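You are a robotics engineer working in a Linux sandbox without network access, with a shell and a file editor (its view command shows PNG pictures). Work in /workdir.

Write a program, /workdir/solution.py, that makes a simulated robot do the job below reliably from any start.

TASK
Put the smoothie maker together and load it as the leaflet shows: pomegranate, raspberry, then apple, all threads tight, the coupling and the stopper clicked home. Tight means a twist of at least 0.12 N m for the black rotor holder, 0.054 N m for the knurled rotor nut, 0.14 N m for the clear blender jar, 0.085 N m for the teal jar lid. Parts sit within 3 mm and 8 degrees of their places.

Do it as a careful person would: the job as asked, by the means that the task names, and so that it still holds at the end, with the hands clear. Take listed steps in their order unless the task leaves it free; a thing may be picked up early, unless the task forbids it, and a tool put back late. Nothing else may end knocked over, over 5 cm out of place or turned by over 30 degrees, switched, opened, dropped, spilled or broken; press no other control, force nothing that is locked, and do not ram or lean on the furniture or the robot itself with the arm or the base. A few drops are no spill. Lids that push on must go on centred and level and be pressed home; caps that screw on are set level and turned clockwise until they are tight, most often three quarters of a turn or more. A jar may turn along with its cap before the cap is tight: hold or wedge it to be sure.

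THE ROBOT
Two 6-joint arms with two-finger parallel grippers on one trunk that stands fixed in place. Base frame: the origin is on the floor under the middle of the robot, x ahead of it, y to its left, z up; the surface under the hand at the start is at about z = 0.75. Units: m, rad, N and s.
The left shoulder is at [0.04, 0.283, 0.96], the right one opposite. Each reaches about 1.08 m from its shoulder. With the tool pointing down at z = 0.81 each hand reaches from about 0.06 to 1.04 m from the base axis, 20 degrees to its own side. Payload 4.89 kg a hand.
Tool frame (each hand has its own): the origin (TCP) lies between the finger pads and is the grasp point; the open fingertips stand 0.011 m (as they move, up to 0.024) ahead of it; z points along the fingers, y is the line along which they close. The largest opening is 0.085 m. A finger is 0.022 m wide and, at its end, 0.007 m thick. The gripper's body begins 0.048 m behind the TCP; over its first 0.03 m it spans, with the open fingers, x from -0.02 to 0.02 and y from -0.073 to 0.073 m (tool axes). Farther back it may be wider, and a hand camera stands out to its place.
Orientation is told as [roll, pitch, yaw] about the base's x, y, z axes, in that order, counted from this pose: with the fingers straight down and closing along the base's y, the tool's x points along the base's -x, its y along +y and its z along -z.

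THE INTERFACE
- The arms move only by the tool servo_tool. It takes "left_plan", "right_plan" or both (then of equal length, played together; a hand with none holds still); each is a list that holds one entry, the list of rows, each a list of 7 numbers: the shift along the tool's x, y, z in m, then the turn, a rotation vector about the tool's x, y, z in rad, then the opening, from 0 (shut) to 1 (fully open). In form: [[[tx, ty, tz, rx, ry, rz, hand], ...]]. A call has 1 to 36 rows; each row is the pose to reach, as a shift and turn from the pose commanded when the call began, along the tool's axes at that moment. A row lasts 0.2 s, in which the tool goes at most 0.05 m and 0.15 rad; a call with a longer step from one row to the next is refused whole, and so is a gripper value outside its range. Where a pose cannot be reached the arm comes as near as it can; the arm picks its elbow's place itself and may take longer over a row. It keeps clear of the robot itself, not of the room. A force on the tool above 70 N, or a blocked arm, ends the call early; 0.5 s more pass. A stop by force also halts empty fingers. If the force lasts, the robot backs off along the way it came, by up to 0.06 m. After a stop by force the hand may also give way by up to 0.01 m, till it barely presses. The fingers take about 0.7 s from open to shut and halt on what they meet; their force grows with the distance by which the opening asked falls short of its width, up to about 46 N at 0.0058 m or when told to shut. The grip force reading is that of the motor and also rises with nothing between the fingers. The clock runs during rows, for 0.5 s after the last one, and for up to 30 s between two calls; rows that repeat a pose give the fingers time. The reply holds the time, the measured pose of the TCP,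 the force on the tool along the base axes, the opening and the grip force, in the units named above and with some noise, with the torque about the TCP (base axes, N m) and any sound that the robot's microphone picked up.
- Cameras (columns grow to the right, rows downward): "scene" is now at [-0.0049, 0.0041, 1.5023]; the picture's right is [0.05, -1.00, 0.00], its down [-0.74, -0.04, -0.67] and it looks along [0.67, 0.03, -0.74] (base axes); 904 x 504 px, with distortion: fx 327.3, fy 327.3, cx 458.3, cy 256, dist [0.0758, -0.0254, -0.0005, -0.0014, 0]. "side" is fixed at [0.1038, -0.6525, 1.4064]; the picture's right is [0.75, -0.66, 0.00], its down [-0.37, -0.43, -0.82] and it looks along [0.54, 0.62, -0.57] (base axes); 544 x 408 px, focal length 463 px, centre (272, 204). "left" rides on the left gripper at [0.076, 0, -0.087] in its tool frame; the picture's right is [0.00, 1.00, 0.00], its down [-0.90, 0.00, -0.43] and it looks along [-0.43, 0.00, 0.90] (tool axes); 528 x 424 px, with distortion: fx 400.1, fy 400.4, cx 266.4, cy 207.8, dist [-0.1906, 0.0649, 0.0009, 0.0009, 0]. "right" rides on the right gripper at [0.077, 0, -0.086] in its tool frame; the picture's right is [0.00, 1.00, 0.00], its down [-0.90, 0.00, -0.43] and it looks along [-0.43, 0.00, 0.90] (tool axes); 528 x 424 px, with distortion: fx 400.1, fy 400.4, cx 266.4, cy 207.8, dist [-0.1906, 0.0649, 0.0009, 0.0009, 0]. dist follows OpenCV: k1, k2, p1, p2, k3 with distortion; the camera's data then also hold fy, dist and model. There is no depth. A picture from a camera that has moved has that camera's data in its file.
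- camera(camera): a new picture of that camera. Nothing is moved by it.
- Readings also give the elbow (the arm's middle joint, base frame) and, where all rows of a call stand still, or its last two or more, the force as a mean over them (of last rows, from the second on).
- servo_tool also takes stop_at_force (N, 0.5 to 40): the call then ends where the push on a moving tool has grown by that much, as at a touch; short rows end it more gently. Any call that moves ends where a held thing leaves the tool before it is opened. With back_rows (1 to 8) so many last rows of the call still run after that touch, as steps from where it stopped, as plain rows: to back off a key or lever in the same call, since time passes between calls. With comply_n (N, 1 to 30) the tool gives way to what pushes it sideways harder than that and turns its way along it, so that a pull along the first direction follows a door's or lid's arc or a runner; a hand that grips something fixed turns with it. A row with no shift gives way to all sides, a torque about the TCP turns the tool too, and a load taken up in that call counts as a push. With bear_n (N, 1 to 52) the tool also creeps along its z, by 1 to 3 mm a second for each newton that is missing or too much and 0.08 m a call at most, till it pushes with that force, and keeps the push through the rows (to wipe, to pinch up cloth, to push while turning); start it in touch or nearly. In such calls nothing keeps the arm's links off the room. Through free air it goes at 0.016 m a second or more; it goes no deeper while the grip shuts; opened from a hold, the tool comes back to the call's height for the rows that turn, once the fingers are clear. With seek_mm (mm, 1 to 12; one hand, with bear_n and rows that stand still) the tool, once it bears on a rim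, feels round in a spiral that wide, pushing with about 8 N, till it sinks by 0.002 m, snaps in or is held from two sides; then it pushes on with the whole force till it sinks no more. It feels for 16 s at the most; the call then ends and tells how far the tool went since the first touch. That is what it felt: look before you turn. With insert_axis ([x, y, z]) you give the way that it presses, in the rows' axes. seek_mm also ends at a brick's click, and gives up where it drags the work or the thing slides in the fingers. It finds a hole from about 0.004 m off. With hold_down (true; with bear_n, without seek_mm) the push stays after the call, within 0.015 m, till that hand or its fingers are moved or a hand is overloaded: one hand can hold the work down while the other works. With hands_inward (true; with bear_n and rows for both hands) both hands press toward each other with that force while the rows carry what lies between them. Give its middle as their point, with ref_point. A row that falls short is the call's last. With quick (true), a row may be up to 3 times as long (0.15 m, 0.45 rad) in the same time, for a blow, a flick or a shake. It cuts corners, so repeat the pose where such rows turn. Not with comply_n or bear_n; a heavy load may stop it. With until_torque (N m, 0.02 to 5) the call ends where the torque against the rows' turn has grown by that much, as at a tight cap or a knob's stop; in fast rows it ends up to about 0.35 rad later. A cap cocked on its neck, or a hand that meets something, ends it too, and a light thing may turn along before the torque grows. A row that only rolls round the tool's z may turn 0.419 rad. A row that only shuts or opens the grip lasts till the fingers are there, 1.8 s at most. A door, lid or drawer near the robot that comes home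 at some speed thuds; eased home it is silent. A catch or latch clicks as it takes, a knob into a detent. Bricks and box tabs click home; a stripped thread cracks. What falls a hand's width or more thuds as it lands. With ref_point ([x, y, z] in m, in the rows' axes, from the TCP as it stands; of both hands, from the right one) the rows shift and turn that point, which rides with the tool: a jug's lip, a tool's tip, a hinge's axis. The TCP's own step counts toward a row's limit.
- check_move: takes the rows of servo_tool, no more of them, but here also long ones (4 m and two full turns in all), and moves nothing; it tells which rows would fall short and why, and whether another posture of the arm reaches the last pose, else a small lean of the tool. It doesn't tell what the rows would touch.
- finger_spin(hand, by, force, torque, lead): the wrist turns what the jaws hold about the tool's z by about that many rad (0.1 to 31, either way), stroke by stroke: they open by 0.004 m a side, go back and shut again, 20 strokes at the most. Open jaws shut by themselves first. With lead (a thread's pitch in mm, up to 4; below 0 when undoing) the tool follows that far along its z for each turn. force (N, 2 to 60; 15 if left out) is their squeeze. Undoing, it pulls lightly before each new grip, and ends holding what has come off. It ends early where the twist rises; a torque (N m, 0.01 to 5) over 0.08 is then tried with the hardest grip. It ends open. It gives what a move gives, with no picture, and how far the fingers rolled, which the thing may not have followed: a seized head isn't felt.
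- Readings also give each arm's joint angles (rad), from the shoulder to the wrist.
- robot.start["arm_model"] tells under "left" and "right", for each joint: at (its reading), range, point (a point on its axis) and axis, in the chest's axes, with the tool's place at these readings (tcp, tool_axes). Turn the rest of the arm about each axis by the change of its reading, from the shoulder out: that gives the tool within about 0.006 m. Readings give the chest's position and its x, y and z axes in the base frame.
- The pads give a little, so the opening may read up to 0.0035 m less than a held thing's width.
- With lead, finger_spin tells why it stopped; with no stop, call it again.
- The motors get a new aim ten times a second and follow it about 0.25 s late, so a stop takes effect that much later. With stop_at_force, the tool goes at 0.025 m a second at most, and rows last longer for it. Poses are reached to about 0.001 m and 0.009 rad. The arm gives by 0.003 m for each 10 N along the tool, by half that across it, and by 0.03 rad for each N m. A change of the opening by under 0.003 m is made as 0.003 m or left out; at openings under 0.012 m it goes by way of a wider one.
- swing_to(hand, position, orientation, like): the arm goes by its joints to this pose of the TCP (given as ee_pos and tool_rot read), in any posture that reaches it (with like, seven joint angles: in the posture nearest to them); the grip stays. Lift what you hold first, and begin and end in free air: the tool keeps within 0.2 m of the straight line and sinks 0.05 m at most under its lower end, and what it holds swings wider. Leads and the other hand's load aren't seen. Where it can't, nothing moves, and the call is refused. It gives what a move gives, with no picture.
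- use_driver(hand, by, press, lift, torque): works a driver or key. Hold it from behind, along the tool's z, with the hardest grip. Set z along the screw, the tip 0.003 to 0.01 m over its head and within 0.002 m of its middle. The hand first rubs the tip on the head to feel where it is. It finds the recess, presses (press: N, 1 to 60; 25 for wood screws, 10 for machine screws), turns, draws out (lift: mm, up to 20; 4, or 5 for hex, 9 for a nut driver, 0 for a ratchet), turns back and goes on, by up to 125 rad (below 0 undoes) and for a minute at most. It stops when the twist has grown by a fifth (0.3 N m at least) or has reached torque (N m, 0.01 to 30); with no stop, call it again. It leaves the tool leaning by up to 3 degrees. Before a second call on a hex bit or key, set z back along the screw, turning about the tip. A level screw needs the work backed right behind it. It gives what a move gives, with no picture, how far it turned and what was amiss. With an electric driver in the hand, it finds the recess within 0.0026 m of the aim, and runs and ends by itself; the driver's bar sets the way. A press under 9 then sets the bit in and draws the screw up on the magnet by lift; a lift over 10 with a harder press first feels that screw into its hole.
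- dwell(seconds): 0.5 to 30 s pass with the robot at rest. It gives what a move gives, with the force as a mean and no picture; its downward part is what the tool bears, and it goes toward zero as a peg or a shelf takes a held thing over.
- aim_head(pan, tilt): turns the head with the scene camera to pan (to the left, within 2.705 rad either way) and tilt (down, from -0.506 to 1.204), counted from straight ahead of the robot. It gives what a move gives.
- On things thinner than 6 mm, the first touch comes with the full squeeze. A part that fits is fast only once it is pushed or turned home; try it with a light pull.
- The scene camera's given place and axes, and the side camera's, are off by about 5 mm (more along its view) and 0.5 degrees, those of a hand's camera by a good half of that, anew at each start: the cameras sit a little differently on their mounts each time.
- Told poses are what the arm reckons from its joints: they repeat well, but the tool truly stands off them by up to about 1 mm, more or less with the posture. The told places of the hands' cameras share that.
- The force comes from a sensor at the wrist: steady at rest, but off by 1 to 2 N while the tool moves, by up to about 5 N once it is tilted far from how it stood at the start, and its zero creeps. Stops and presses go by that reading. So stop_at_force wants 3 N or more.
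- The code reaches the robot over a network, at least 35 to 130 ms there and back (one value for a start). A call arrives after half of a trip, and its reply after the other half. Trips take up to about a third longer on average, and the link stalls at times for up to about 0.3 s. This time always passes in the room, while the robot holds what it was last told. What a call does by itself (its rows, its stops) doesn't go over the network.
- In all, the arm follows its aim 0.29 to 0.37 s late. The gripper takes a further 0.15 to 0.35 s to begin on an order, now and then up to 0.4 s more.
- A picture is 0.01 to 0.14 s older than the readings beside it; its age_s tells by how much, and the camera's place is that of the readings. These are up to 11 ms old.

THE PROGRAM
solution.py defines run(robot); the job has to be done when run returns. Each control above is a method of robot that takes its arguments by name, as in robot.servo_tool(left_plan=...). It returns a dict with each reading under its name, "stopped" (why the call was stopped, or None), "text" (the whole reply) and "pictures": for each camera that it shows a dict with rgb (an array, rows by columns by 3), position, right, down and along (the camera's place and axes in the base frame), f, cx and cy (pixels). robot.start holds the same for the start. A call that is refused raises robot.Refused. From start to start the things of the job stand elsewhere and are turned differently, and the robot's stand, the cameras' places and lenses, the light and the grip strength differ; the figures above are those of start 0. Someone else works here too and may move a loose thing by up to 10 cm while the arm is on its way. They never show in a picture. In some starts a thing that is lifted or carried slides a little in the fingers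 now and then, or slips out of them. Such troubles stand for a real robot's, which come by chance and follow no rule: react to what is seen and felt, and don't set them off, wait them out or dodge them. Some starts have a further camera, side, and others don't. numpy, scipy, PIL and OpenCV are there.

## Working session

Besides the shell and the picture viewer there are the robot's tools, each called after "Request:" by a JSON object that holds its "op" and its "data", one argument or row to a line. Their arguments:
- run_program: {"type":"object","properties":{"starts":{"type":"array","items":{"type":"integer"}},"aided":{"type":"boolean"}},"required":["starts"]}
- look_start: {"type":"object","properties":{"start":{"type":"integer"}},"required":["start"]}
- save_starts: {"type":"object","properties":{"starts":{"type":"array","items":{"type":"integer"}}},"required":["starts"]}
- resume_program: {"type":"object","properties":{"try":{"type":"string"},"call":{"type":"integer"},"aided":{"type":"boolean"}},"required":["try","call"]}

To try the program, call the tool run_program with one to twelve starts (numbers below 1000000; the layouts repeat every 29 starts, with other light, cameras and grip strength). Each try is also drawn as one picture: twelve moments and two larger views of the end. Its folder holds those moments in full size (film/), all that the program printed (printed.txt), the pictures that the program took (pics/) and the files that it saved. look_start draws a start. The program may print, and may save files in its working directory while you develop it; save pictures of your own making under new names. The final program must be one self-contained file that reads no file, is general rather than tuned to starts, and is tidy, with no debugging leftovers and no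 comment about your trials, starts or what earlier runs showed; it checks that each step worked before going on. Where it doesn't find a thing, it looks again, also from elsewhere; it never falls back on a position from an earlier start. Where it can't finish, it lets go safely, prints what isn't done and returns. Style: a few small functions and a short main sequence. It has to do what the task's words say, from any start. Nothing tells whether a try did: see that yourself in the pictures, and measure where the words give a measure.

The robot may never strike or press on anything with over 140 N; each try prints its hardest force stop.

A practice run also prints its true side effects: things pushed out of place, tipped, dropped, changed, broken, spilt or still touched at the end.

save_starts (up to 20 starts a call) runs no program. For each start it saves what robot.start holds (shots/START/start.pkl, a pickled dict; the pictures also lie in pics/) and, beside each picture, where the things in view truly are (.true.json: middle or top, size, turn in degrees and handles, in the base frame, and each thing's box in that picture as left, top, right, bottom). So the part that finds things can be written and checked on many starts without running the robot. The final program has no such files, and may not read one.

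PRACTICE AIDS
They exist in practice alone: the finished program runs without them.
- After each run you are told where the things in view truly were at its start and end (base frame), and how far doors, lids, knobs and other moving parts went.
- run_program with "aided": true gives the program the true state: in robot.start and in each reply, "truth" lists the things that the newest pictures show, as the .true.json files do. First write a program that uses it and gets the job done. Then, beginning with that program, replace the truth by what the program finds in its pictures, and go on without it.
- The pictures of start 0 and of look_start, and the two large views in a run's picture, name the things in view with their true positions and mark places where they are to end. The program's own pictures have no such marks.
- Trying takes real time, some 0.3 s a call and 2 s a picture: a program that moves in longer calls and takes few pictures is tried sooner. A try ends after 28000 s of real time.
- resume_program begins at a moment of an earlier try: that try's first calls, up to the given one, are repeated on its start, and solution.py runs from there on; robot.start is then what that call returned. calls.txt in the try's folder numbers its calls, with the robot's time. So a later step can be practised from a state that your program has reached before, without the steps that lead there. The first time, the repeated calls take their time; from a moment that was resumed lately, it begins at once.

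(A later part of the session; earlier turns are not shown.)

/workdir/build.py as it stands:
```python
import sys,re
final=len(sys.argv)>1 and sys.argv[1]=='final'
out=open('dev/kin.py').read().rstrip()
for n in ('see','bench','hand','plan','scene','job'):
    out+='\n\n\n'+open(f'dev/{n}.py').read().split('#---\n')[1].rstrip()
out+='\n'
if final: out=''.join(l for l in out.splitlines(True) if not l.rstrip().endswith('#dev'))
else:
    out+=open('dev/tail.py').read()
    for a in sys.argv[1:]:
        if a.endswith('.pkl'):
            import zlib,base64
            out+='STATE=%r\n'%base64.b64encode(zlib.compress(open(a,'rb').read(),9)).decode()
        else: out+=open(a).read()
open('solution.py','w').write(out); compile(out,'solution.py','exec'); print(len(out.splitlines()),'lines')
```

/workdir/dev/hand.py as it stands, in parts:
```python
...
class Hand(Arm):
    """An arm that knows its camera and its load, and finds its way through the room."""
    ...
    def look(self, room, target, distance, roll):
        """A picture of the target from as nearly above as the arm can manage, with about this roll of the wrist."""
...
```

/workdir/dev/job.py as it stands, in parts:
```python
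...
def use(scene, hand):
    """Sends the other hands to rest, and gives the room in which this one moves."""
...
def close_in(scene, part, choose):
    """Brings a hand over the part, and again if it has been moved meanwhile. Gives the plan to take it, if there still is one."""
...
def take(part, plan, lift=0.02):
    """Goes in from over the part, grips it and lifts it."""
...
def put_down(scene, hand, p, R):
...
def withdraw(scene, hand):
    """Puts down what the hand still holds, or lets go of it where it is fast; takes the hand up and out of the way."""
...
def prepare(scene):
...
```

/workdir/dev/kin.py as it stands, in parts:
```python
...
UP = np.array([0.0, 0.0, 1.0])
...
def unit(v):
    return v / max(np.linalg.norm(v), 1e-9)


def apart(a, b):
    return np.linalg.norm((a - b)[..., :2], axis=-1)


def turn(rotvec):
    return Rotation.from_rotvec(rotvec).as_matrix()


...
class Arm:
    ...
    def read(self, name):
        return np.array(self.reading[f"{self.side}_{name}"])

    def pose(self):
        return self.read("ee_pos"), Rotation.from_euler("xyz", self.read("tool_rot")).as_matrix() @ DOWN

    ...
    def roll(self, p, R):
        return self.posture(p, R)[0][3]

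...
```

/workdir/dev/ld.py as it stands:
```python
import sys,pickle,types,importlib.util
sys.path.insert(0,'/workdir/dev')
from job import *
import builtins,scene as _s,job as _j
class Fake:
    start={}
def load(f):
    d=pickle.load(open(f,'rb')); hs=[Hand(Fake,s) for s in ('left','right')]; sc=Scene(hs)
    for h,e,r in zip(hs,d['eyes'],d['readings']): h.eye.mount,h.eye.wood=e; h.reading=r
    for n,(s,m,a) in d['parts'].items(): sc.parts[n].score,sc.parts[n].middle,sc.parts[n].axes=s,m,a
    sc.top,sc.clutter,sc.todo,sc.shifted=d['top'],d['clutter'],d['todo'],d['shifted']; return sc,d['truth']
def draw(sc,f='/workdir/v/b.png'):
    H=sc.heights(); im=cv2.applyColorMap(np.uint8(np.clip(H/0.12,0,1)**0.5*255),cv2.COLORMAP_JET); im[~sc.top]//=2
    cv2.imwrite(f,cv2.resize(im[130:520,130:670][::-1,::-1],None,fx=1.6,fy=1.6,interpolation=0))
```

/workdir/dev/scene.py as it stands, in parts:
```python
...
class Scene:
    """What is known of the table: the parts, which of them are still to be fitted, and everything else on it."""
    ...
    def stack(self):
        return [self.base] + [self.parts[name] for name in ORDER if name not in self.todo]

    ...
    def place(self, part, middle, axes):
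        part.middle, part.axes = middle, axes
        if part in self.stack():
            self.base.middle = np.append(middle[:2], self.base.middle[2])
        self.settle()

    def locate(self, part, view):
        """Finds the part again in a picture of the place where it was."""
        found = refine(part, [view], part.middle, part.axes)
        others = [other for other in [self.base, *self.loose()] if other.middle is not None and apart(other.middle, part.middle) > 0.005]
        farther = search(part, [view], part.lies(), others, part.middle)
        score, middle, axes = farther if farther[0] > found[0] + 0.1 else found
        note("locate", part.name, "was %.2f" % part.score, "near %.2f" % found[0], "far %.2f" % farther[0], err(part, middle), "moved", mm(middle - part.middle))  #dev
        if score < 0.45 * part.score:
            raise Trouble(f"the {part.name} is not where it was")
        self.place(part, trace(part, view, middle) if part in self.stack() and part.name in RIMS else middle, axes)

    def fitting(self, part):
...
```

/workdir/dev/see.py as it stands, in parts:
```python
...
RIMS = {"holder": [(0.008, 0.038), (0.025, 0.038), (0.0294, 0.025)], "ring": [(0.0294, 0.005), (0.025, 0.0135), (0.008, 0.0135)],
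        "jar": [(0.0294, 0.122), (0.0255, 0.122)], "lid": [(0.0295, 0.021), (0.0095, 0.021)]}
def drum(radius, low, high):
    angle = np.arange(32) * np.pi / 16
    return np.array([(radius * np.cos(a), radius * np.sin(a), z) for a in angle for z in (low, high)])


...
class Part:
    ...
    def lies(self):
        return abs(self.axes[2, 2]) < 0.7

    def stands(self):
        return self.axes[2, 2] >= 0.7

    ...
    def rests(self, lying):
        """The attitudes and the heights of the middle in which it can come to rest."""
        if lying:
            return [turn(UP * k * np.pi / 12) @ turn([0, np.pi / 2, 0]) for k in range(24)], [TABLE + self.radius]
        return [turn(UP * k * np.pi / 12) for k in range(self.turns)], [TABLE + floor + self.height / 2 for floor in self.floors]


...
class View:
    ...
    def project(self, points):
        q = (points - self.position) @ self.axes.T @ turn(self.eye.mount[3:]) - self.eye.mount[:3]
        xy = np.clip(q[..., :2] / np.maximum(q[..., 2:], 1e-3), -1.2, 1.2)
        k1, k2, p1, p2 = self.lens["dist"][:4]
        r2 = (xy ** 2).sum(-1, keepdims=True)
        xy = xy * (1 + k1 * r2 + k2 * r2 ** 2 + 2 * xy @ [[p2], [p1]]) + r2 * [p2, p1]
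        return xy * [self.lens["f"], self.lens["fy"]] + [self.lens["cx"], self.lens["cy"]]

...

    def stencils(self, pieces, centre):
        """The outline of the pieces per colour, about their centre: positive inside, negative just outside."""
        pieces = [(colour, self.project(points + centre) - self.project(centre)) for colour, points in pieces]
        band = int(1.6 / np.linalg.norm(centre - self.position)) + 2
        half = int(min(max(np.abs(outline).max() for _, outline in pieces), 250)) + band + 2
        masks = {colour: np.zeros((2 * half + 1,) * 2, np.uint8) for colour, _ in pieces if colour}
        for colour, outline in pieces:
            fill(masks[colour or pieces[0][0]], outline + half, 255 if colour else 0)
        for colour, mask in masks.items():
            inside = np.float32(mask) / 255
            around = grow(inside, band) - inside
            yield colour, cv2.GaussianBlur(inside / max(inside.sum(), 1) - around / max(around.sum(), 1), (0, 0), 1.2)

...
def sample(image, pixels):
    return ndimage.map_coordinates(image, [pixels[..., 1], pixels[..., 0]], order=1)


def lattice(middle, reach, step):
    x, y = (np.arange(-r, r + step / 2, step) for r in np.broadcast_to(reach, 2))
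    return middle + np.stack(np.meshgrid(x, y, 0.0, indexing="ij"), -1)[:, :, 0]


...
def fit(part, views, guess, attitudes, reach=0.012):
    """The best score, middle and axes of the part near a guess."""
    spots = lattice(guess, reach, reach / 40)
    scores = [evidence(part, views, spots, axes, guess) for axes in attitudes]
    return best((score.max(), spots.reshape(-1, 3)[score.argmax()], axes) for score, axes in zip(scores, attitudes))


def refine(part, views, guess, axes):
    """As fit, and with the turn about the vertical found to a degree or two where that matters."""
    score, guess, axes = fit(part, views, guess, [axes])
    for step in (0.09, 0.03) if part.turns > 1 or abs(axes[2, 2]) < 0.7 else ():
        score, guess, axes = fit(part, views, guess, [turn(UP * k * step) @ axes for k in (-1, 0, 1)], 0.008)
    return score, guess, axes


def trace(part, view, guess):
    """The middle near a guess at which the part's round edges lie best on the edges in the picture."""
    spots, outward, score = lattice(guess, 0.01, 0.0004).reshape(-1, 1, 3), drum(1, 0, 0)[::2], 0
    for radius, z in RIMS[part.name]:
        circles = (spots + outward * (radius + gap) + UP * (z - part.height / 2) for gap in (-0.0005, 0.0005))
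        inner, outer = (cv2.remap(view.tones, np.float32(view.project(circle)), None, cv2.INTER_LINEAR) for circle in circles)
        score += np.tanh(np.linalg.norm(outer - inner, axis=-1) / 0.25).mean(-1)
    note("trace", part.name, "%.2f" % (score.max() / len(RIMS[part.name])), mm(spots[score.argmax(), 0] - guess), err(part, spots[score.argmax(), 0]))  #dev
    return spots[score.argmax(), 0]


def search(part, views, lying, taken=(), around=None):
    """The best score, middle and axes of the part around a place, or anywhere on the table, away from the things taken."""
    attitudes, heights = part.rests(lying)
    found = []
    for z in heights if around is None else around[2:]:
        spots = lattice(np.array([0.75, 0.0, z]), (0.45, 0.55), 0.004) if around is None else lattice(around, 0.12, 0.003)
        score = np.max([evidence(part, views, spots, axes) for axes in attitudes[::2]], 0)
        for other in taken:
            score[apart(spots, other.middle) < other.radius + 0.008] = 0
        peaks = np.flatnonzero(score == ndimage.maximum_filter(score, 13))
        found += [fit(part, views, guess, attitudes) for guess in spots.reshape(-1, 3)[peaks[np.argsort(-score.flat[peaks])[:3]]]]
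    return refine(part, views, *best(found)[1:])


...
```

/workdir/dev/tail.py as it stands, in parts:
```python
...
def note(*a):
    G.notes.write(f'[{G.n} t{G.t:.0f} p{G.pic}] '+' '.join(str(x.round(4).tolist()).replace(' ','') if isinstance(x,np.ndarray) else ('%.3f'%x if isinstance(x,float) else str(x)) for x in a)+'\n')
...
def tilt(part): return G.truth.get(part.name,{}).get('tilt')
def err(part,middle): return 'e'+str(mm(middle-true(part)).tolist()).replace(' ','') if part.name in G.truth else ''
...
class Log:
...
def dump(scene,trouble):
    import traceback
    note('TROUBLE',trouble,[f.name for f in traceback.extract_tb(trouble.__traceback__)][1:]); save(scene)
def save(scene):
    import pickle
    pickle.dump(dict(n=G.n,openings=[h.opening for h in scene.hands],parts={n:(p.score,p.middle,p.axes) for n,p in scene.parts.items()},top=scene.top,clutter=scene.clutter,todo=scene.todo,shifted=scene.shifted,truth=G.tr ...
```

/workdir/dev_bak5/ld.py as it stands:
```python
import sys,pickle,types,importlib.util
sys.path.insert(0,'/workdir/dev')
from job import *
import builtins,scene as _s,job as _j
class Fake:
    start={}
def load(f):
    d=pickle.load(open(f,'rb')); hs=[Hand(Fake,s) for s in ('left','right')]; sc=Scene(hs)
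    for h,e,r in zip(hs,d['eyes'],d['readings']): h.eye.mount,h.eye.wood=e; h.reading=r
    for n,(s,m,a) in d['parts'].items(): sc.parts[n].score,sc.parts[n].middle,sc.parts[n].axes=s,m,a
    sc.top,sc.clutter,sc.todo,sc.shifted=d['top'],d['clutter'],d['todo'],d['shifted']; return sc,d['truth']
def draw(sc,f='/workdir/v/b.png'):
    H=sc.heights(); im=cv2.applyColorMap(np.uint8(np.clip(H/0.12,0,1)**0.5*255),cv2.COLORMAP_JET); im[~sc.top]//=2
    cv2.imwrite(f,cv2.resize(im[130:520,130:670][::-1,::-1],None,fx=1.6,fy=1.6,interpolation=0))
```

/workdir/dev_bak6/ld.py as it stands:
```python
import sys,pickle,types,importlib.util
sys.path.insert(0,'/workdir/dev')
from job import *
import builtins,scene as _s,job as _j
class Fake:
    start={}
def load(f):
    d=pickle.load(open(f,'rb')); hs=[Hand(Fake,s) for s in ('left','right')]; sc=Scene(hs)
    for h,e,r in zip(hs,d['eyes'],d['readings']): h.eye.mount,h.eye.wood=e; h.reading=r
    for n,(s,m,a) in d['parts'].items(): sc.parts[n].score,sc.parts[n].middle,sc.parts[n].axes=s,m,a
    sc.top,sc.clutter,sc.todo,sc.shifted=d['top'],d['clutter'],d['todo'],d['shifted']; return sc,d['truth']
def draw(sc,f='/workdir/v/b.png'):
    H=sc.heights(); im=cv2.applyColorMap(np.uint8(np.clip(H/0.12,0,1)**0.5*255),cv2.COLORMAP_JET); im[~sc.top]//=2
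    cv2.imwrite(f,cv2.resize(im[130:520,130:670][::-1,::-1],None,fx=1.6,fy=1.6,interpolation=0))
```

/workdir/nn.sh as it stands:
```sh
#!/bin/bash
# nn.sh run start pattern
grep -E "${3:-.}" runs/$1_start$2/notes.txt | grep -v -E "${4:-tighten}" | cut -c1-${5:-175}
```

View /workdir/v/a.png

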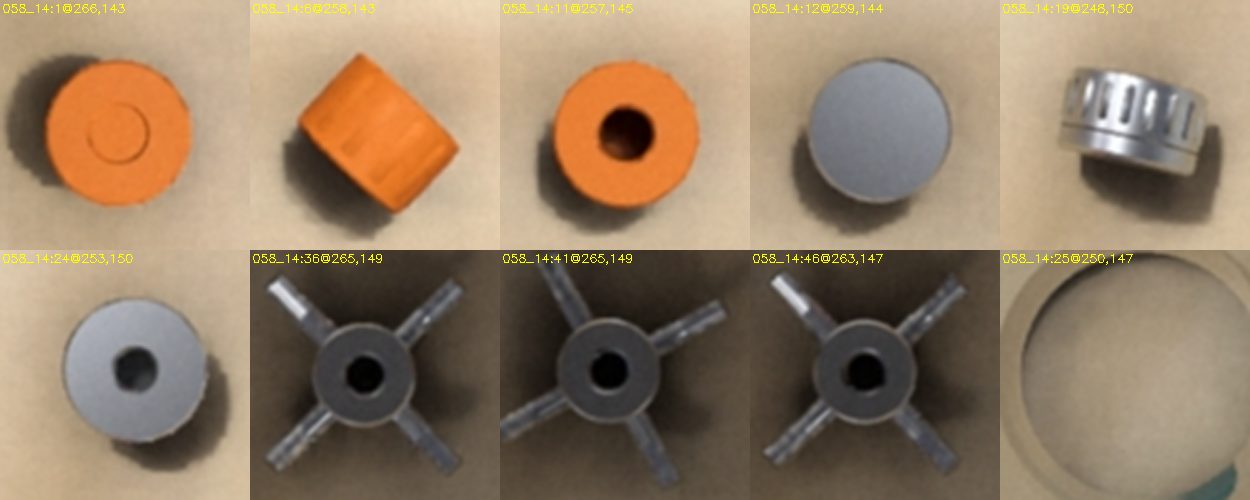

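```bash
cd /workdir/dev && cat > t13.py <<'E'
from ld import *
import glob,os,json,re
import see,scene as S_,job as J_
for m in (see,S_,J_): m.note=lambda *a:None; m.mm=m.err=m.tilt=lambda *a:0
def pics(d): return [f for f in sorted(glob.glob(d+'/pics/*.png'),key=lambda f:int(os.path.basename(f).split('_')[0])) if not os.path.basename(f).startswith('000')]
def getview(f,sc):
    j=json.load(open(f[:-4]+'.json')); j=j.get('camera',j) if isinstance(j.get('camera'),dict) else j
    j['rgb']=cv2.imread(f)[...,::-1]; j.setdefault('f',j.get('fx'))
    return View(j,sc.hands['right' in f].eye)
FACES={'coupling':(0,.006),'nut':(0,.006),'stopper':(.008,.011),'lid':(.016,.025),'raspberry':(0,.018),'apple':(0,.018),'pomegranate':(0,.018)}
def rough(view,part,middle):
    radii=np.linspace(*FACES[part.name],8)[:,None,None]; out=drum(1,0,0)[::2]
    a,b=(sample(view.tones[...,0],view.project(middle+UP*part.height/2+out*(radii+g))) for g in (-.0006,.0006))
    return np.abs(a-b)
if __name__=='__main__':
  for run,L in (('057',[(1,'coupling'),(6,'nut'),(13,'stopper'),(18,'stopper'),(23,'stopper'),(24,'lid'),(31,'lid'),(36,'lid'),(37,'raspberry'),(42,'raspberry'),(47,'raspberry'),(48,'apple'),(53,'apple'),(58,'apple'),(59,'pomegranate'),(64,'pomegranate'),(71,'pomegranate')]),('058',[(6,'coupling'),(11,'coupling'),(19,'nut'),(24,'nut')])):
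    d=f'../runs/{run}_start14'; sc,_=load(sorted(glob.glob(d+'/scene*.pkl'))[0]); P=pics(d)
    for p,name in L:
        v=getview(P[p-1],sc); part=sc.parts[name]; out=f'{run} {p} {name} '
        g=v.position+(v.axes.T@unit(np.array([0,-.145,1])))*0.15
        for lying in (False,True):
            att,hs=part.rests(lying); s,m,a=fit(part,[v],np.append(g[:2],hs[0]),att); s,m,a=refine(part,[v],m,a); out+=' %.2f'%s
            if not lying: r=rough(v,part,m)
        print(out,' mean %.3f ring %.3f'%(r.mean(),np.median(r,1).max()))
E
python3 t13.py
```

```text
057 1 coupling  0.90 0.74  mean 0.043 ring 0.149
057 6 nut  0.75 0.62  mean 0.021 ring 0.027
057 13 stopper  0.35 0.33  mean 0.023 ring 0.055
057 18 stopper  0.68 0.80  mean 0.132 ring 0.117
057 23 stopper  0.63 0.61  mean 0.083 ring 0.174
057 24 lid  0.82 0.46  mean 0.010 ring 0.013
057 31 lid  0.46 0.86  mean 0.046 ring 0.038
057 36 lid  0.70 0.44  mean 0.158 ring 0.286
057 37 raspberry  0.91 0.64  mean 0.079 ring 0.088
057 42 raspberry  0.65 0.82  mean 0.055 ring 0.055
057 47 raspberry  0.82 0.57  mean 0.013 ring 0.014
057 48 apple  0.81 0.60  mean 0.065 ring 0.085
057 53 apple  0.63 0.79  mean 0.033 ring 0.044
057 58 apple  0.72 0.49  mean 0.007 ring 0.008
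057 59 pomegranate  0.74 0.53  mean 0.138 ring 0.142
057 64 pomegranate  0.44 0.54  mean 0.160 ring 0.160
057 71 pomegranate  0.85 0.60  mean 0.020 ring 0.025
058 6 coupling  0.68 0.82  mean 0.032 ring 0.044
058 11 coupling  0.78 0.61  mean 0.420 ring 1.439
058 19 nut  0.43 0.46  mean 0.212 ring 0.238
058 24 nut  0.73 0.58  mean 0.275 ring 0.853
```

```bash
cd /workdir && python3 - <<'E'
def sub(f,a,b,n=1):
    s=open(f).read(); assert s.count(a)==1,(f,a,s.count(a)); open(f,'w').write(s.replace(a,b))
K,S,H,P,C,J=(f'dev/{n}.py' for n in ('kin','see','hand','plan','scene','job'))
s=open(S).read(); a=s.index('def trace'); b=s.index('def search')
s=s[:a]+'''def trace(view, guess, rims):
    """How well, and with which centre near a guess, level circles of (radius, height over it) lie on the edges in the picture."""
    spots = lattice(guess, 0.01, 0.0004).reshape(-1, 1, 3)
    score = np.mean([np.tanh(view.contrast(spots + UP * z, radius) / 0.25).mean(-1) for radius, z in rims], 0)
    return score.max(), spots[score.argmax(), 0]


'''+s[b:]
open(S,'w').write(s)
sub(S,'''    def stencils(self''','''    def contrast(self, centres, radius):
        """How much the picture changes across level circles, at points all round each."""
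        circles = (centres + drum(radius + gap, 0, 0)[::2] for gap in (-0.0005, 0.0005))
        inner, outer = (cv2.remap(self.tones, np.float32(self.project(circle)), None, cv2.INTER_LINEAR) for circle in circles)
        return np.linalg.norm(outer - inner, axis=-1)

    def stencils(self''')
sub(C,'''        self.place(part, trace(part, view, middle) if part in self.stack() and part.name in RIMS else middle, axes)
''','''        if part in self.stack() and part.name in RIMS:
            middle = trace(view, middle, [(radius, z - part.height / 2) for radius, z in RIMS[part.name]])[1]
        self.place(part, middle, axes)
''')
E
cd dev && cat > t14.py <<'E'
from t13 import *
RAD={'coupling':(.003,.004,.005),'nut':(.002,.003,.004),'stopper':(.009,.0095,.01),'lid':(.018,.019,.02,.021),'raspberry':(.004,.008,.012,.016),'apple':(.004,.008,.012,.016),'pomegranate':(.004,.008,.012,.016)}
def meas(v,part,g):
    out=''
    for lying in (True,False):
        att,hs=part.rests(lying); s,m,a=fit(part,[v],np.append(g[:2],hs[0]),att); s,m,a=refine(part,[v],m,a); out+=' %.2f'%s
    best_=max((trace(v,m,[(part.radius,part.height*k)]) for k in (.5,.15)),key=lambda o:o[0]); sc,m=trace(v,m,[(part.radius,part.height*.35)])
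    c=v.contrast(m[None,None]+UP*part.height*.35,part.radius)
    return out+'  round %.2f (%.2f) q20 %.2f '%(sc,best_[0],np.quantile(c,.2))+' face '+' '.join('%.3f'%np.median(v.contrast(m[None,None]+UP*part.height/2,r)) for r in RAD[part.name])
if __name__=='__main__':
  for run,L in (('057',[(1,'coupling U'),(6,'nut U'),(13,'stopper U'),(18,'stopper L'),(23,'stopper I'),(24,'lid U'),(31,'lid L'),(36,'lid I'),(37,'raspberry U'),(42,'raspberry L'),(47,'raspberry I'),(48,'apple U'),(53,'apple L'),(58,'apple I'),(59,'pomegranate U'),(64,'pomegranate L'),(71,'pomegranate I')]),('058',[(6,'coupling L'),(11,'coupling I'),(19,'nut L'),(24,'nut I')])):
    d=f'../runs/{run}_start14'; sc,_=load(sorted(glob.glob(d+'/scene*.pkl'))[0]); P=pics(d)
    for p,name in L:
        v=getview(P[p-1],sc); part=sc.parts[name.split()[0]]
        print('%-14s'%name,meas(v,part,v.position+(v.axes.T@unit(np.array([0,-.145,1])))*0.15))
E
python3 t14.py | sort
```

```text
apple I         0.49 0.72  round 0.68 (0.55) q20 0.13  face 0.014 0.013 0.011 0.014
apple L         0.79 0.63  round 0.28 (0.32) q20 0.03  face 0.016 0.022 0.033 0.034
apple U         0.60 0.81  round 0.65 (0.54) q20 0.13  face 0.060 0.063 0.042 0.022
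coupling I      0.61 0.78  round 0.96 (0.97) q20 0.45  face 0.688 1.224 0.113
coupling L      0.82 0.68  round 0.74 (0.76) q20 0.15  face 0.052 0.065 0.062
coupling U      0.74 0.90  round 0.94 (0.96) q20 0.40  face 0.035 0.065 0.132
lid I           0.44 0.70  round 0.50 (0.62) q20 0.04  face 0.161 0.144 0.123 0.065
lid L           0.86 0.46  round 0.26 (0.27) q20 0.01  face 0.036 0.027 0.027 0.030
lid U           0.46 0.82  round 0.97 (0.83) q20 0.48  face 0.012 0.012 0.013 0.014
nut I           0.58 0.73  round 0.72 (0.75) q20 0.14  face 0.166 1.027 0.157
nut L           0.46 0.43  round 0.68 (0.68) q20 0.11  face 0.103 0.077 0.103
nut U           0.62 0.75  round 0.69 (0.69) q20 0.16  face 0.019 0.025 0.019
pomegranate I   0.60 0.85  round 0.97 (0.96) q20 0.44  face 0.040 0.025 0.034 0.034
pomegranate L   0.54 0.44  round 0.48 (0.50) q20 0.01  face 0.284 0.148 0.095 0.071
pomegranate U   0.53 0.74  round 0.97 (0.93) q20 0.46  face 0.242 0.244 0.233 0.212
raspberry I     0.57 0.82  round 0.99 (0.90) q20 0.55  face 0.025 0.022 0.030 0.025
raspberry L     0.82 0.65  round 0.47 (0.48) q20 0.05  face 0.044 0.148 0.047 0.048
raspberry U     0.64 0.91  round 0.99 (0.96) q20 0.69  face 0.074 0.126 0.158 0.140
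stopper I       0.61 0.63  round 0.75 (0.86) q20 0.21  face 0.099 0.016 0.032
stopper L       0.80 0.68  round 0.50 (0.51) q20 0.06  face 0.032 0.044 0.058
stopper U       0.33 0.35  round 0.94 (0.92) q20 0.39  face 0.012 0.012 0.011
```

```bash
cd /workdir && cat > dev/x3.py <<'E'

def shot(scene,part,tag):
    hand=min(scene.hands,key=lambda h:apart(h.shoulder,part.middle))
    v=hand.look(use(scene,hand),part.middle,0.15,hand.roll(*hand.pose()))
    note('SHOT',part.name,tag,part.middle,'tilt',tilt(part),err(part,part.middle))
def run(robot):
    robot=Log(robot); scene=Scene([Hand(robot,s) for s in ('left','right')]); prepare(scene)
    for name in NAMES:
        part=scene.parts[name]
        try:
            shot(scene,part,'U')
            part.axes=turn([np.pi,0,0])@part.axes
            for stage in range(4):
                plan=close_in(scene,part,scene.errand)
                if plan is None: note('NOPLAN',name); break
                take(part,plan); put_down(scene,plan.hand,*plan.put); shot(scene,part,'L' if part.lies() else 'I' if part.stands() else 'U')
                if part.stands(): break
        except (Trouble,robot.Refused) as t:
            dump(scene,t)
            for h in scene.hands: withdraw(scene,h)
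    save(scene)
NAMES=['raspberry','apple','pomegranate','lid','coupling','nut','stopper']
E
python3 build.py dev/x3.py
```

```text
1285 lines
```

Request:
{"op": "run_program", "data": {
  "starts": [2,4,28,7,9,11],
  "aided": true
}}

```text
start 2: the program ran to its end; ended at 1118 s after 583 calls; force stops 0; side effects: none; picture: runs/059_start2/film.png
truly, at the start (base frame, m): white motor base middle [0.831, -0.039, 0.788], turned -3.0 degrees; pink sealing ring middle [0.807, 0.236, 0.768], turned -101.0 degrees; steel rotor middle [0.897, 0.218, 0.771], turned -101.0 degrees; frozen pomegranate puck middle [0.6, -0.2, 0.763], turned -94.0 degrees; frozen raspberry puck middle [0.874, -0.26, 0.77], turned 104.0 degrees; frozen apple puck middle [0.885, 0.119, 0.763], turned 126.0 degrees; orange drive coupling middle [0.584, 0.007, 0.757], turned -179.0 degrees; black rotor holder middle [0.586, 0.232, 0.777], turned 103.0 degrees; knurled rotor nut middle [0.709, -0.046, 0.756], turned -34.0 degrees; clear blender jar middle [0.692, 0.095, 0.779], turned 150.0 degrees; teal jar lid middle [0.573, 0.11, 0.76], turned -99.0 degrees; white stopper middle [0.666, -0.061, 0.759], turned 89.0 degrees; red bottle cap middle [0.68, -0.345, 0.758], turned -90.0 degrees; pink bottle cap middle [0.745, -0.345, 0.758], turned -90.0 degrees; pink bottle cap middle [0.68, -0.415, 0.758], turned -90.0 degrees; pomegranate shot bottle middle [0.82, -0.345, 0.79], turned -90.0 degrees
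truly, at the end (base frame, m):

start 4: the program ran to its end; ended at 1177 s after 668 calls; force stops 0; side effects: none; picture: runs/059_start4/film.png
truly, at the start (base frame, m): white motor base middle [0.841, 0.053, 0.788], turned -91.0 degrees; pink sealing ring middle [0.821, 0.327, 0.768], turned -106.0 degrees; steel rotor middle [0.909, 0.302, 0.771], turned -106.0 degrees; frozen pomegranate puck middle [0.831, -0.158, 0.763], turned -149.0 degrees; frozen raspberry puck middle [0.928, -0.157, 0.763], turned 10.0 degrees; frozen apple puck middle [0.626, 0.035, 0.763], turned 106.0 degrees; orange drive coupling middle [0.738, 0.036, 0.757], turned 87.0 degrees; black rotor holder middle [0.92, 0.178, 0.777], turned -96.0 degrees; knurled rotor nut middle [0.678, 0.113, 0.756], turned 8.0 degrees; clear blender jar middle [0.965, 0.054, 0.779], turned -110.0 degrees; teal jar lid middle [0.671, 0.213, 0.76], turned -75.0 degrees; white stopper middle [0.839, 0.151, 0.759], turned -133.0 degrees; yellow bottle cap middle [0.73, -0.385, 0.758], turned -90.0 degrees; pink bottle cap middle [0.73, -0.315, 0.758], turned -90.0 degrees; red bottle cap middle [0.795, -0.385, 0.758], turned -90.0 degrees; yellow bottle cap middle [0.795, -0.315, 0.758], turned -90.0 degrees
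truly, at the end (base frame, m): white motor base middle [0.825, 0.061, 0.788], turned -91.0 degrees; pink sealing ring middle [0.679, 0.323, 0.752], turned -58.0 degrees; steel rotor middle [0.907, 0.302, 0.771], turned -106.0 degrees; frozen pomegranate puck middle [0.66, -0.121, 0.763], turned 167.0 degrees; frozen raspberry puck middle [0.565, -0.141, 0.763], turned 30.0 degrees; frozen apple puck middle [0.62, 0.041, 0.763], turned -57.0 degrees; orange drive coupling middle [0.601, -0.04, 0.757], turned -68.0 degrees; black rotor holder middle [0.92, 0.178, 0.777], turned -96.0 degrees; knurled rotor nut middle [0.58, 0.12, 0.756], turned -38.0 degrees; clear blender jar middle [0.79, 0.225, 0.811], turned -140.0 degrees; teal jar lid middle [0.661, 0.2, 0.76], turned -171.0 degrees; white stopper middle [0.54, 0.062, 0.759], turned -153.0 degrees; red bottle cap middle [0.73, -0.245, 0.758], turned -90.0 degrees; long white plate middle [0.85, -0.08, 0.753], turned -90.0 degrees; pink bottle cap middle [0.795, -0.245, 0.758], turned -90.0 degrees; pink bottle cap middle [0.73, -0.315, 0.758], turned -90.0 degrees

start 28: the program ran to its end; ended at 1205 s after 651 calls; force stops 0; side effects: none; picture: runs/059_start28/film.png
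truly, at the start (base frame, m): white motor base middle [0.856, -0.047, 0.788], turned -35.0 degrees; pink sealing ring middle [0.8, 0.21, 0.768], turned -95.0 degrees; steel rotor middle [0.891, 0.203, 0.771], turned -95.0 degrees; frozen pomegranate puck middle [0.83, -0.279, 0.763], turned 25.0 degrees; frozen raspberry puck middle [0.651, -0.261, 0.763], turned -175.0 degrees; frozen apple puck middle [0.661, -0.176, 0.767], turned 77.0 degrees; orange drive coupling middle [0.606, -0.065, 0.757], turned -45.0 degrees; black rotor holder middle [0.67, 0.207, 0.777], turned -137.0 degrees; knurled rotor nut middle [0.619, -0.119, 0.756], turned 75.0 degrees; clear blender jar middle [0.657, 0.052, 0.779], turned -74.0 degrees; teal jar lid middle [0.827, 0.101, 0.76], turned -73.0 degrees; white stopper middle [0.72, -0.07, 0.759], turned 106.0 degrees; red bottle cap middle [0.68, -0.345, 0.758], turned -90.0 degrees; pink bottle cap middle [0.68, -0.415, 0.758], turned -90.0 degrees; pink bottle cap middle [0.745, -0.345, 0.758], turned -90.0 degrees; pomegranate shot bottle middle [0.82, -0.345, 0.79], turned -90.0 degrees
truly, at the end (base frame, m):

start 7: the program ran to its end; ended at 1030 s after 569 calls; force stops 0; side effects: none; picture: runs/059_start7/film.png
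truly, at the start (base frame, m): white motor base middle [0.706, 0.107, 0.788], turned 164.0 degrees; pink sealing ring middle [0.93, 0.229, 0.768], turned -100.0 degrees; steel rotor middle [1.02, 0.214, 0.771], turned -100.0 degrees; frozen pomegranate puck middle [0.934, -0.265, 0.763], turned -99.0 degrees; frozen raspberry puck middle [0.962, -0.051, 0.763], turned -126.0 degrees; frozen apple puck middle [0.777, -0.053, 0.763], turned 75.0 degrees; orange drive coupling middle [0.742, 0.013, 0.757], turned -179.0 degrees; black rotor holder middle [0.927, 0.08, 0.777], turned -103.0 degrees; knurled rotor nut middle [0.677, -0.134, 0.756], turned -158.0 degrees; clear blender jar middle [0.817, 0.279, 0.779], turned 156.0 degrees; teal jar lid middle [0.673, -0.039, 0.76], turned -14.0 degrees; white stopper middle [0.863, -0.103, 0.759], turned 69.0 degrees; red bottle cap middle [0.78, -0.345, 0.758], turned -90.0 degrees; pink bottle cap middle [0.78, -0.415, 0.758], turned -90.0 degrees; pink bottle cap middle [0.845, -0.345, 0.758], turned -90.0 degrees; yellow bottle cap middle [0.845, -0.415, 0.758], turned -90.0 degrees
truly, at the end (base frame, m): white motor base middle [0.702, 0.107, 0.788], turned 160.0 degrees; pink sealing ring middle [0.6, 0.222, 0.752], turned -109.0 degrees; steel rotor middle [0.538, 0.139, 0.755], turned -116.0 degrees; frozen pomegranate puck middle [0.7, -0.32, 0.763], turned 73.0 degrees; frozen raspberry puck middle [0.703, -0.222, 0.763], turned -120.0 degrees; frozen apple puck middle [0.58, -0.08, 0.763], turned 12.0 degrees; orange drive coupling middle [0.679, -0.043, 0.76], turned 60.0 degrees; black rotor holder middle [0.581, 0.019, 0.777], turned -118.0 degrees; knurled rotor nut middle [0.678, -0.134, 0.756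], turned -159.0 degrees; clear blender jar middle [0.82, 0.24, 0.811], turned 170.0 degrees; teal jar lid middle [0.675, -0.173, 0.76], turned -120.0 degrees; white stopper middle [0.795, -0.077, 0.759], turned 77.0 degrees; long white plate middle [0.9, -0.18, 0.753], turned -90.0 degrees; pink bottle cap middle [0.845, -0.345, 0.758], turned -90.0 degrees; small drying board middle [0.971, 0.221, 0.76], turned -100.0 degrees; pomegranate shot bottle middle [0.92, -0.345, 0.79], turned -90.0 degrees

start 9: the program crashed; ended at 1112 s after 563 calls; force stops 0; side effects: none; picture: runs/059_start9/film.png
truly, at the start (base frame, m): white motor base middle [0.713, -0.025, 0.788], turned -92.0 degrees; pink sealing ring middle [0.737, 0.239, 0.768], turned -82.0 degrees; steel rotor middle [0.827, 0.252, 0.771], turned -82.0 degrees; frozen pomegranate puck middle [0.724, -0.244, 0.77], turned 23.0 degrees; frozen raspberry puck middle [0.8, -0.233, 0.77], turned -71.0 degrees; frozen apple puck middle [0.842, -0.023, 0.763], turned 9.0 degrees; orange drive coupling middle [0.496, 0.152, 0.757], turned 45.0 degrees; black rotor holder middle [0.739, 0.104, 0.777], turned -94.0 degrees; knurled rotor nut middle [0.622, 0.02, 0.756], turned 1.0 degrees; clear blender jar middle [0.973, 0.149, 0.779], turned 28.0 degrees; teal jar lid middle [0.512, -0.111, 0.76], turned -123.0 degrees; white stopper middle [0.605, 0.087, 0.759], turned -121.0 degrees; red bottle cap middle [0.63, -0.345, 0.758], turned -90.0 degrees; long white plate middle [0.712, -0.218, 0.753], turned -80.0 degrees; pink bottle cap middle [0.695, -0.345, 0.758], turned -90.0 degrees; pink bottle cap middle [0.63, -0.415, 0.758], turned -90.0 degrees
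truly, at the end (base frame, m): 
Traceback (most recent call last):
  File "solution.py", line 1279, in run
    take(part,plan); put_down(scene,plan.hand,*plan.put); shot(scene,part,'L' if part.lies() else 'I' if part.stands() else 'U')
                                                          ~~~~^^^^^^^^^^^^^^^^^^^^^^^^^^^^^^^^^^^^^^^^^^^^^^^^^^^^^^^^^^^^^^^^^^
  File "solution.py", line 1267, in shot
    v=hand.look(use(scene,hand),part.middle,0.15,hand.roll(*hand.pose()))
                ~~~^^^^^^^^^^^^
  File "solution.py", line 877, in use
    other.travel(room, *other.rest)
    ~~~~~~~~~~~~^^^^^^^^^^^^^^^^^^^
  File "solution.py", line 553, in travel
    raise Trouble(f"the {self.side} hand finds no way")
<run_path>.Trouble: the right hand finds no way

During handling of the above exception, another exception occurred:

Traceback (most recent call last):
  File "solution.py", line 1283, in run
    for h in scene.hands: withdraw(scene,h)
                          ~~~~~~~~^^^^^^^^^
  File "solution.py", line 1176, in withdraw
    hand.go(*hand.raised(*hand.pose(), hand.rest[0][2]))
    ~~~~~~~^^^^^^^^^^^^^^^^^^^^^^^^^^^^^^^^^^^^^^^^^^^^^
  File "solution.py", line 527, in go
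    raise Trouble(f"the {self.side} hand was stopped: {stopped or 'it fell short'}")
<run_path>.Trouble: the right hand was stopped: it fell short

start 11: the program ran to its end; ended at 1151 s after 591 calls; force stops 0; side effects: none; picture: runs/059_start11/film.png
truly, at the start (base frame, m): white motor base middle [0.719, -0.125, 0.788], turned -91.0 degrees; pink sealing ring middle [0.779, 0.095, 0.768], turned -91.0 degrees; steel rotor middle [0.87, 0.094, 0.771], turned -91.0 degrees; frozen pomegranate puck middle [0.696, -0.223, 0.768], turned -70.0 degrees; frozen raspberry puck middle [0.661, 0.007, 0.763], turned 94.0 degrees; frozen apple puck middle [0.806, -0.372, 0.763], turned -139.0 degrees; orange drive coupling middle [0.955, 0.145, 0.757], turned -61.0 degrees; black rotor holder middle [0.598, 0.16, 0.777], turned 168.0 degrees; knurled rotor nut middle [0.739, -0.001, 0.756], turned -102.0 degrees; clear blender jar middle [0.858, -0.096, 0.779], turned -113.0 degrees; teal jar lid middle [0.575, -0.001, 0.76], turned 151.0 degrees; white stopper middle [0.548, -0.182, 0.759], turned -142.0 degrees; pomegranate shot bottle middle [0.77, -0.445, 0.79], turned -90.0 degrees; pink bottle cap middle [0.695, -0.445, 0.758], turned -90.0 degrees; apple shot bottle middle [0.77, -0.515, 0.79], turned -90.0 degrees; red bottle cap middle [0.63, -0.445, 0.758], turned -90.0 degrees
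truly, at the end (base frame, m):
```

```bash
cd /workdir; for s in 2 4 28 7 9 11; do echo "== $s"; ./nn.sh 059 $s 'TROUBLE|NOPLAN|weight|drawn|MOVED|>>' xxx 150; grep SHOT runs/059_start$s/notes.txt | awk '{printf "%s:%s:%s ", substr($5,1,4),$6,$9} END{print ""}'; done
```

```text
== 2
[76 t186 p25] weight [0.5,0.0,-13.5] [-0.1,0.1,4.8]
[81 t193 p26] drawn [0.8175,-0.0459,0.788] 0.845 e[0.5,0.1,0.0]
[372 t726 p81] MOVED lid [-59.0,13.0,0.0] tilt 0 last seen 371 at [0.514, 0.123, 0.76]
rasp:U:0 rasp:L:90 rasp:I:180 appl:U:0 appl:L:90 appl:I:180 pome:U:0 pome:L:90 pome:I:180 lid:U:0 lid:I:0 coup:U:0 coup:L:90 coup:I:180 nut:U:0 nut:L:0 nut:I:0 stop:U:0 stop:L:0 stop:I:0 
== 4
[80 t191 p25] weight [-0.1,-0.4,-13.2] [0.1,0.3,5.0]
[85 t197 p26] drawn [0.8244,0.0601,0.788] 0.845 e[-0.6,-0.9,0.0]
rasp:U:0 rasp:L:90 rasp:I:180 appl:U:0 appl:L:90 appl:I:180 pome:U:0 pome:L:90 pome:I:180 lid:U:0 lid:L:90 lid:I:180 coup:U:0 coup:L:90 coup:I:180 nut:U:0 nut:L:85 nut:I:180 stop:U:0 stop:U:0 stop:L:90 stop:L:90 stop:I:180 
== 28
[76 t183 p25] weight [0.0,0.1,-12.9] [0.2,0.1,4.4]
[81 t191 p26] drawn [0.8252,-0.0613,0.788] 0.845 e[-0.8,1.7,0.0]
rasp:U:0 rasp:L:90 rasp:I:180 appl:U:0 appl:L:90 appl:L:90 appl:I:180 pome:U:0 pome:L:90 pome:I:180 lid:U:0 lid:L:90 lid:I:179 coup:U:0 coup:L:0 coup:I:0 nut:U:0 nut:L:0 nut:I:0 stop:U:0 stop:L:0 stop:I:0 
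== 7
[422 t767 p92] >> ['stopped in row 3 (right hand): the held thing left the tool; the commanded pose is now the measured one']
[422 t767 p92] TROUBLE the right hand was stopped: stopped in row 3 (right hand): the held thing left the tool; the commanded pose is now the measured
[423 t767 p92] >> ['stopped in row 1 (right hand): the held thing left the tool; the commanded pose is now the measured one']
[471 t860 p100] TROUBLE the fingers met something beside the coupling ['take']
[500 t914 p105] TROUBLE the fingers met something beside the nut ['take']
rasp:U:0 rasp:L:90 rasp:I:180 appl:U:0 appl:L:90 appl:I:180 pome:U:0 pome:L:90 pome:I:180 lid:U:0 lid:L:90 coup:U:0 coup:L:90 nut:U:0 stop:U:0 stop:L:90 stop:I:180 
== 9
[242 t507 p55] TROUBLE the raspberry is not in the grip ['take']
[467 t920 p98] NOPLAN coupling
[558 t1107 p116] TROUBLE the right hand finds no way ['shot', 'use', 'travel']
rasp:U:0 rasp:L:90 appl:U:0 appl:L:90 appl:I:180 pome:U:0 pome:L:90 pome:I:180 lid:U:0 lid:L:90 lid:I:180 coup:U:0 coup:L:0 nut:U:0 nut:L:0 nut:I:0 stop:U:0 
== 11
[196 t406 p46] MOVED lid [44.0,64.0,0.0] tilt 0 last seen 195 at [0.619, 0.063, 0.76]
[197 t408 p47] MOVED lid [13.0,18.0,0.0] tilt 0 last seen 196 at [0.632, 0.081, 0.76]
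rasp:U:0 rasp:L:90 rasp:I:180 appl:U:0 appl:L:90 appl:I:180 pome:U:0 pome:L:90 pome:I:180 lid:U:0 lid:I:0 coup:U:0 coup:L:90 coup:I:180 nut:U:0 nut:L:0 nut:I:0 stop:U:0 stop:L:0 stop:I:0 
```

```bash
cd /workdir && ./nn.sh 059 7 . xxx 150 | sed -n '/SHOT lid L/,/SHOT stopper U/p'; grep -E '^(41[4-9]|42[0-4]|46[7-9]|47[0-1]|49[7-9]|500) ' runs/059_start7/log.txt | cut -c1-150
```

```text
[400 t734 p87] SHOT lid L [0.6007,-0.2,0.7795] tilt 90 e[0.7,-2.0,-0.5]
[404 t738 p88] locate lid was 0.70 near 0.76 far 0.82 e[0.1,-0.2,-0.5] moved [-0.6,1.8,0.0]
[408 t744 p89] hover lid right m 4 tilt 0.650 score 0.59 [6.3,1.5,0.0] e[6.4,1.3,-0.5]
[413 t751 p90] locate lid was 0.70 near 0.76 far 0.82 e[0.1,0.1,-0.5] moved [0.0,0.3,0.0]
[417 t758 p91] hover lid right m 4 tilt 0.650 score 0.54 [6.3,1.2,0.0] e[6.4,1.3,-0.5]
[420 t765 p91] gripped lid 0.0587 [0.3,0.5,-0.3]
[422 t767 p92] >> ['stopped in row 3 (right hand): the held thing left the tool; the commanded pose is now the measured one']
[422 t767 p92] TROUBLE the right hand was stopped: stopped in row 3 (right hand): the held thing left the tool; the commanded pose is now the measured
[423 t767 p92] >> ['stopped in row 1 (right hand): the held thing left the tool; the commanded pose is now the measured one']
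[433 t790 p93] SHOT coupling U [0.7425,0.0128,0.757] tilt 0 e[0.5,-0.2,0.0]
[440 t807 p94] locate coupling was 0.63 near 0.84 far 0.84 e[-0.1,-1.7,0.0] moved [-0.6,-1.5,0.0]
[444 t814 p95] hover coupling right m 4 tilt 0.580 score 0.76 [-0.3,1.2,0.0] e[-0.4,-0.5,0.0]
[447 t820 p95] gripped coupling 0.0175 [-0.7,-0.4,0.0]
[453 t829 p97] held 0.0 coupling true [-1.5,0.3,1.2] tilt 90 w 0.0175
[454 t832 p97] put coupling [-0.2,0.5,-1.0]
[461 t841 p98] SHOT coupling L [0.6798,-0.0395,0.7602] tilt 90 e[0.8,3.5,0.2]
[465 t849 p99] locate coupling was 0.63 near 0.80 far 0.80 e[-0.6,-1.0,0.2] moved [-1.4,-4.5,0.0]
[469 t855 p100] hover coupling right m 3 tilt 0.700 score 0.83 [-0.6,0.3,0.0] e[-1.2,-0.7,0.2]
[471 t860 p100] TROUBLE the fingers met something beside the coupling ['take']
[481 t882 p101] SHOT nut U [0.6781,-0.1343,0.756] tilt 0 e[1.1,-0.3,0.0]
[485 t888 p102] locate nut was 0.53 near 0.67 far 0.67 e[0.2,-1.2,0.0] moved [-0.9,-0.9,0.0]
[489 t896 p103] hover nut right m 4 tilt 0.580 score 0.17 [-12.0,12.0,0.0] e[-11.8,10.8,0.0]
[494 t903 p104] locate nut was 0.53 near 0.67 far 0.67 e[0.5,-1.5,0.0] moved [0.3,-0.3,0.0]
[498 t910 p105] hover nut right m 4 tilt 0.580 score 0.19 [-12.0,12.0,0.0] e[-11.5,10.5,0.0]
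[500 t914 p105] TROUBLE the fingers met something beside the nut ['take']
[510 t938 p106] SHOT stopper U [0.8634,-0.1039,0.759] tilt 0 e[0.4,-0.9,0.0]
414 servo_  t753.4 n1 g73 R [0.6404,-0.1747,0.9129] [0.002,0.307,0.527] F[1.1,1.4,-0.5] T[-0.19,0.15,0.02] w0.0727 
415 servo_  t756.4 n11 g73 R [0.5597,-0.19,0.9135] [-0.437,-0.577,0.508] F[0.2,0.3,-1.1] T[-0.05,-0.07,-0.01] w0.0727 
416 servo_  t758.1 n5 g73 R [0.56,-0.1891,0.8275] [-0.434,-0.578,0.508] F[0.3,0.2,-0.7] T[-0.04,-0.02,0.0] w0.0727 
417 camera camera=right 
418 servo_  t759.0 n1 g73 R [0.5594,-0.1904,0.8287] [-0.433,-0.569,0.506] F[-0.3,0.5,-0.6] T[-0.06,-0.06,-0.02] w0.0727 
419 servo_ stop_at_force=6 t763.1 n17 g73 R [0.5918,-0.1957,0.7897] [-0.433,-0.569,0.506] F[0.3,0.7,0.0] T[-0.09,0.05,-0.04] w0.0727 
420 servo_  t765.2 n1 g0 R [0.5917,-0.1956,0.7897] [-0.433,-0.569,0.506] F[0.2,0.5,-0.3] T[-0.08,0.01,-0.03] w0.0587 
421 camera camera=right 
422 servo_  t766.6 n3 g0 R [0.5911,-0.1957,0.8101] [-0.435,-0.569,0.506] F[0.2,0.4,-0.4] T[-0.08,-0.05,-0.03] w0.0475 ['stopped in row 3 (right hand):
423 servo_  t767.4 n1 g70 L [0.3204,0.6203,1.1199] [-0.002,0.005,0.0] F[-0.2,0.7,-0.1] T[-0.09,-0.01,0.04] w0.0695 ['stopped in row 1 (right hand): th
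424 servo_  t768.3 n1 g70 L [0.3205,0.6204,1.1198] [-0.002,0.005,0.0] F[-0.3,0.5,0.6] T[-0.05,-0.03,0.04] w0.0695 
467 servo_  t853.3 n7 g34 R [0.6336,-0.0186,0.8947] [0.004,0.784,2.627] F[0.1,1.3,-0.7] T[-0.15,-0.04,-0.09] w0.0348 
468 servo_  t854.9 n5 g34 R [0.6342,-0.018,0.8111] [-0.003,0.777,2.611] F[-0.3,1.4,-0.2] T[-0.14,-0.04,-0.05] w0.0348 
469 camera camera=right 
470 servo_  t855.9 n1 g34 R [0.6344,-0.0183,0.8125] [-0.002,0.779,2.622] F[-0.1,0.9,-0.6] T[-0.11,-0.05,-0.05] w0.0348 
471 servo_ stop_at_force=6 t860.0 n17 g34 R [0.6622,-0.0346,0.7819] [-0.004,0.771,2.62] F[1.1,1.7,1.6] T[-0.08,0.16,-0.19] w0.0348 ["stopped in row 17
497 servo_  t910.0 n4 g35 R [0.7048,-0.1624,0.8179] [-0.002,-0.62,2.36] F[1.2,-0.7,0.3] T[0.06,0.13,0.02] w0.0348 
498 camera camera=right 
499 servo_  t910.9 n1 g35 R [0.7045,-0.1635,0.8168] [0.0,-0.62,2.353] F[1.6,-1.2,0.0] T[0.13,0.2,0.01] w0.0348 
500 servo_ stop_at_force=6 t914.2 n17 g35 R [0.6909,-0.1484,0.7912] [0.002,-0.62,2.349] F[1.4,-1.2,1.3] T[0.09,0.14,-0.01] w0.0348 ["stopped in row 14
```

```bash
cd /workdir && ./nn.sh 059 9 . xxx 150 | sed -n '/SHOT raspberry L/,/SHOT apple U/p'; ./nn.sh 059 9 . xxx 150 | tail -7; tail -16 runs/059_start9/log.txt | cut -c1-150
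```

```text
[229 t484 p52] SHOT raspberry L [0.4197,-0.0601,0.773] tilt 90 e[-0.3,21.9,0.0]
[233 t488 p53] locate raspberry was 0.71 near 0.86 far 0.86 e[1.3,-1.5,0.0] moved [1.6,-23.4,0.0]
[237 t496 p54] hover raspberry right m 4 tilt 0.650 score 0.46 [2.4,0.0,0.0] e[3.7,-1.5,0.0]
[240 t504 p54] gripped raspberry 0.0464 [0.4,0.0,0.7]
[242 t507 p55] TROUBLE the raspberry is not in the grip ['take']
[254 t534 p56] SHOT apple U [0.5405,-0.0006,0.763] tilt 0 e[-0.5,0.4,0.0]
[537 t1064 p112] hover stopper right m 4 tilt 0.580 score 0.41 [5.1,-5.1,0.0] e[6.5,-6.4,0.0]
[542 t1071 p113] locate stopper was 0.65 near 0.83 far 0.84 e[1.1,-1.3,0.0] moved [-0.3,0.0,0.0]
[546 t1085 p114] hover stopper right m 4 tilt 0.580 score 0.45 [6.0,-5.1,0.0] e[7.1,-6.4,0.0]
[549 t1092 p114] gripped stopper 0.0243 [0.3,-0.3,0.5]
[555 t1101 p116] held 0.0 stopper true [-10.2,-20.2,30.5] tilt 0 w 0.0243
[556 t1104 p116] put stopper [0.4,-0.2,-0.9]
[558 t1107 p116] TROUBLE the right hand finds no way ['shot', 'use', 'travel']
548 servo_ stop_at_force=6 t1090.1 n17 g39 R [0.5999,0.092,0.7773] [0.002,-0.616,-0.787] F[-1.0,-0.2,1.1] T[0.06,-0.04,0.07] w0.0391 
549 servo_  t1091.5 n1 g0 R [0.5999,0.0919,0.7773] [0.002,-0.616,-0.787] F[-0.8,-0.1,1.6] T[0.08,0.01,0.05] w0.0243 
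550 camera camera=right 
551 servo_  t1093.0 n3 g0 R [0.5997,0.092,0.7971] [0.002,-0.616,-0.787] F[-1.3,0.1,0.5] T[0.01,-0.11,0.03] w0.0243 
552 servo_  t1094.2 n2 g0 R [0.5995,0.092,0.8417] [0.002,-0.616,-0.787] F[-1.3,-0.3,0.9] T[0.08,-0.07,0.06] w0.0243 
553 servo_  t1100.0 n25 g0 R [0.5749,0.1174,0.8421] [-0.005,0.95,1.827] F[-0.2,0.2,1.0] T[0.08,0.02,0.01] w0.0243 
554 servo_  t1101.3 n3 g0 R [0.5757,0.1176,0.7943] [-0.007,0.95,1.826] F[-0.9,0.1,0.9] T[0.07,-0.05,0.11] w0.0243 
555 camera camera=right 
556 servo_ stop_at_force=4 t1104.0 n11 g0 R [0.5758,0.117,0.7729] [-0.007,0.95,1.826] F[-1.3,0.2,2.8] T[0.05,0.0,0.11] w0.0243 ["stopped in row 10 (ri
557 servo_  t1105.4 n1 g35 R [0.5758,0.117,0.7729] [-0.007,0.95,1.826] F[-1.1,0.5,1.2] T[0.07,-0.03,0.11] w0.0353 
558 servo_  t1106.8 n3 g35 R [0.5651,0.1563,0.8017] [-0.007,0.948,1.827] F[-0.5,0.2,0.9] T[0.06,-0.02,0.04] w0.0353 
559 servo_  t1107.8 n1 g85 L [0.3203,0.6202,1.1204] [0.004,0.005,0.0] F[-0.4,0.0,0.3] T[-0.01,-0.09,-0.03] w0.0851 
560 servo_  t1108.8 n1 g85 L [0.3203,0.6202,1.1204] [0.004,0.005,0.0] F[-0.5,-0.2,0.6] T[0.03,-0.1,-0.03] w0.0851 
561 servo_  t1109.7 n1 g85 L [0.3202,0.62,1.1194] [0.004,0.005,0.0] F[-0.1,0.0,-0.2] T[-0.01,-0.05,-0.03] w0.0851 
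562 servo_  t1110.9 n3 g35 R [0.5592,0.174,0.8165] [-0.005,0.948,1.836] F[-0.6,-0.1,0.7] T[0.07,-0.03,0.04] w0.0353 
563 servo_  t1112.1 n8 g35 R [0.5579,0.1723,0.8541] [-0.01,0.946,1.835] F[-0.6,-0.2,0.5] T[0.03,-0.03,0.05] w0.0353 
```

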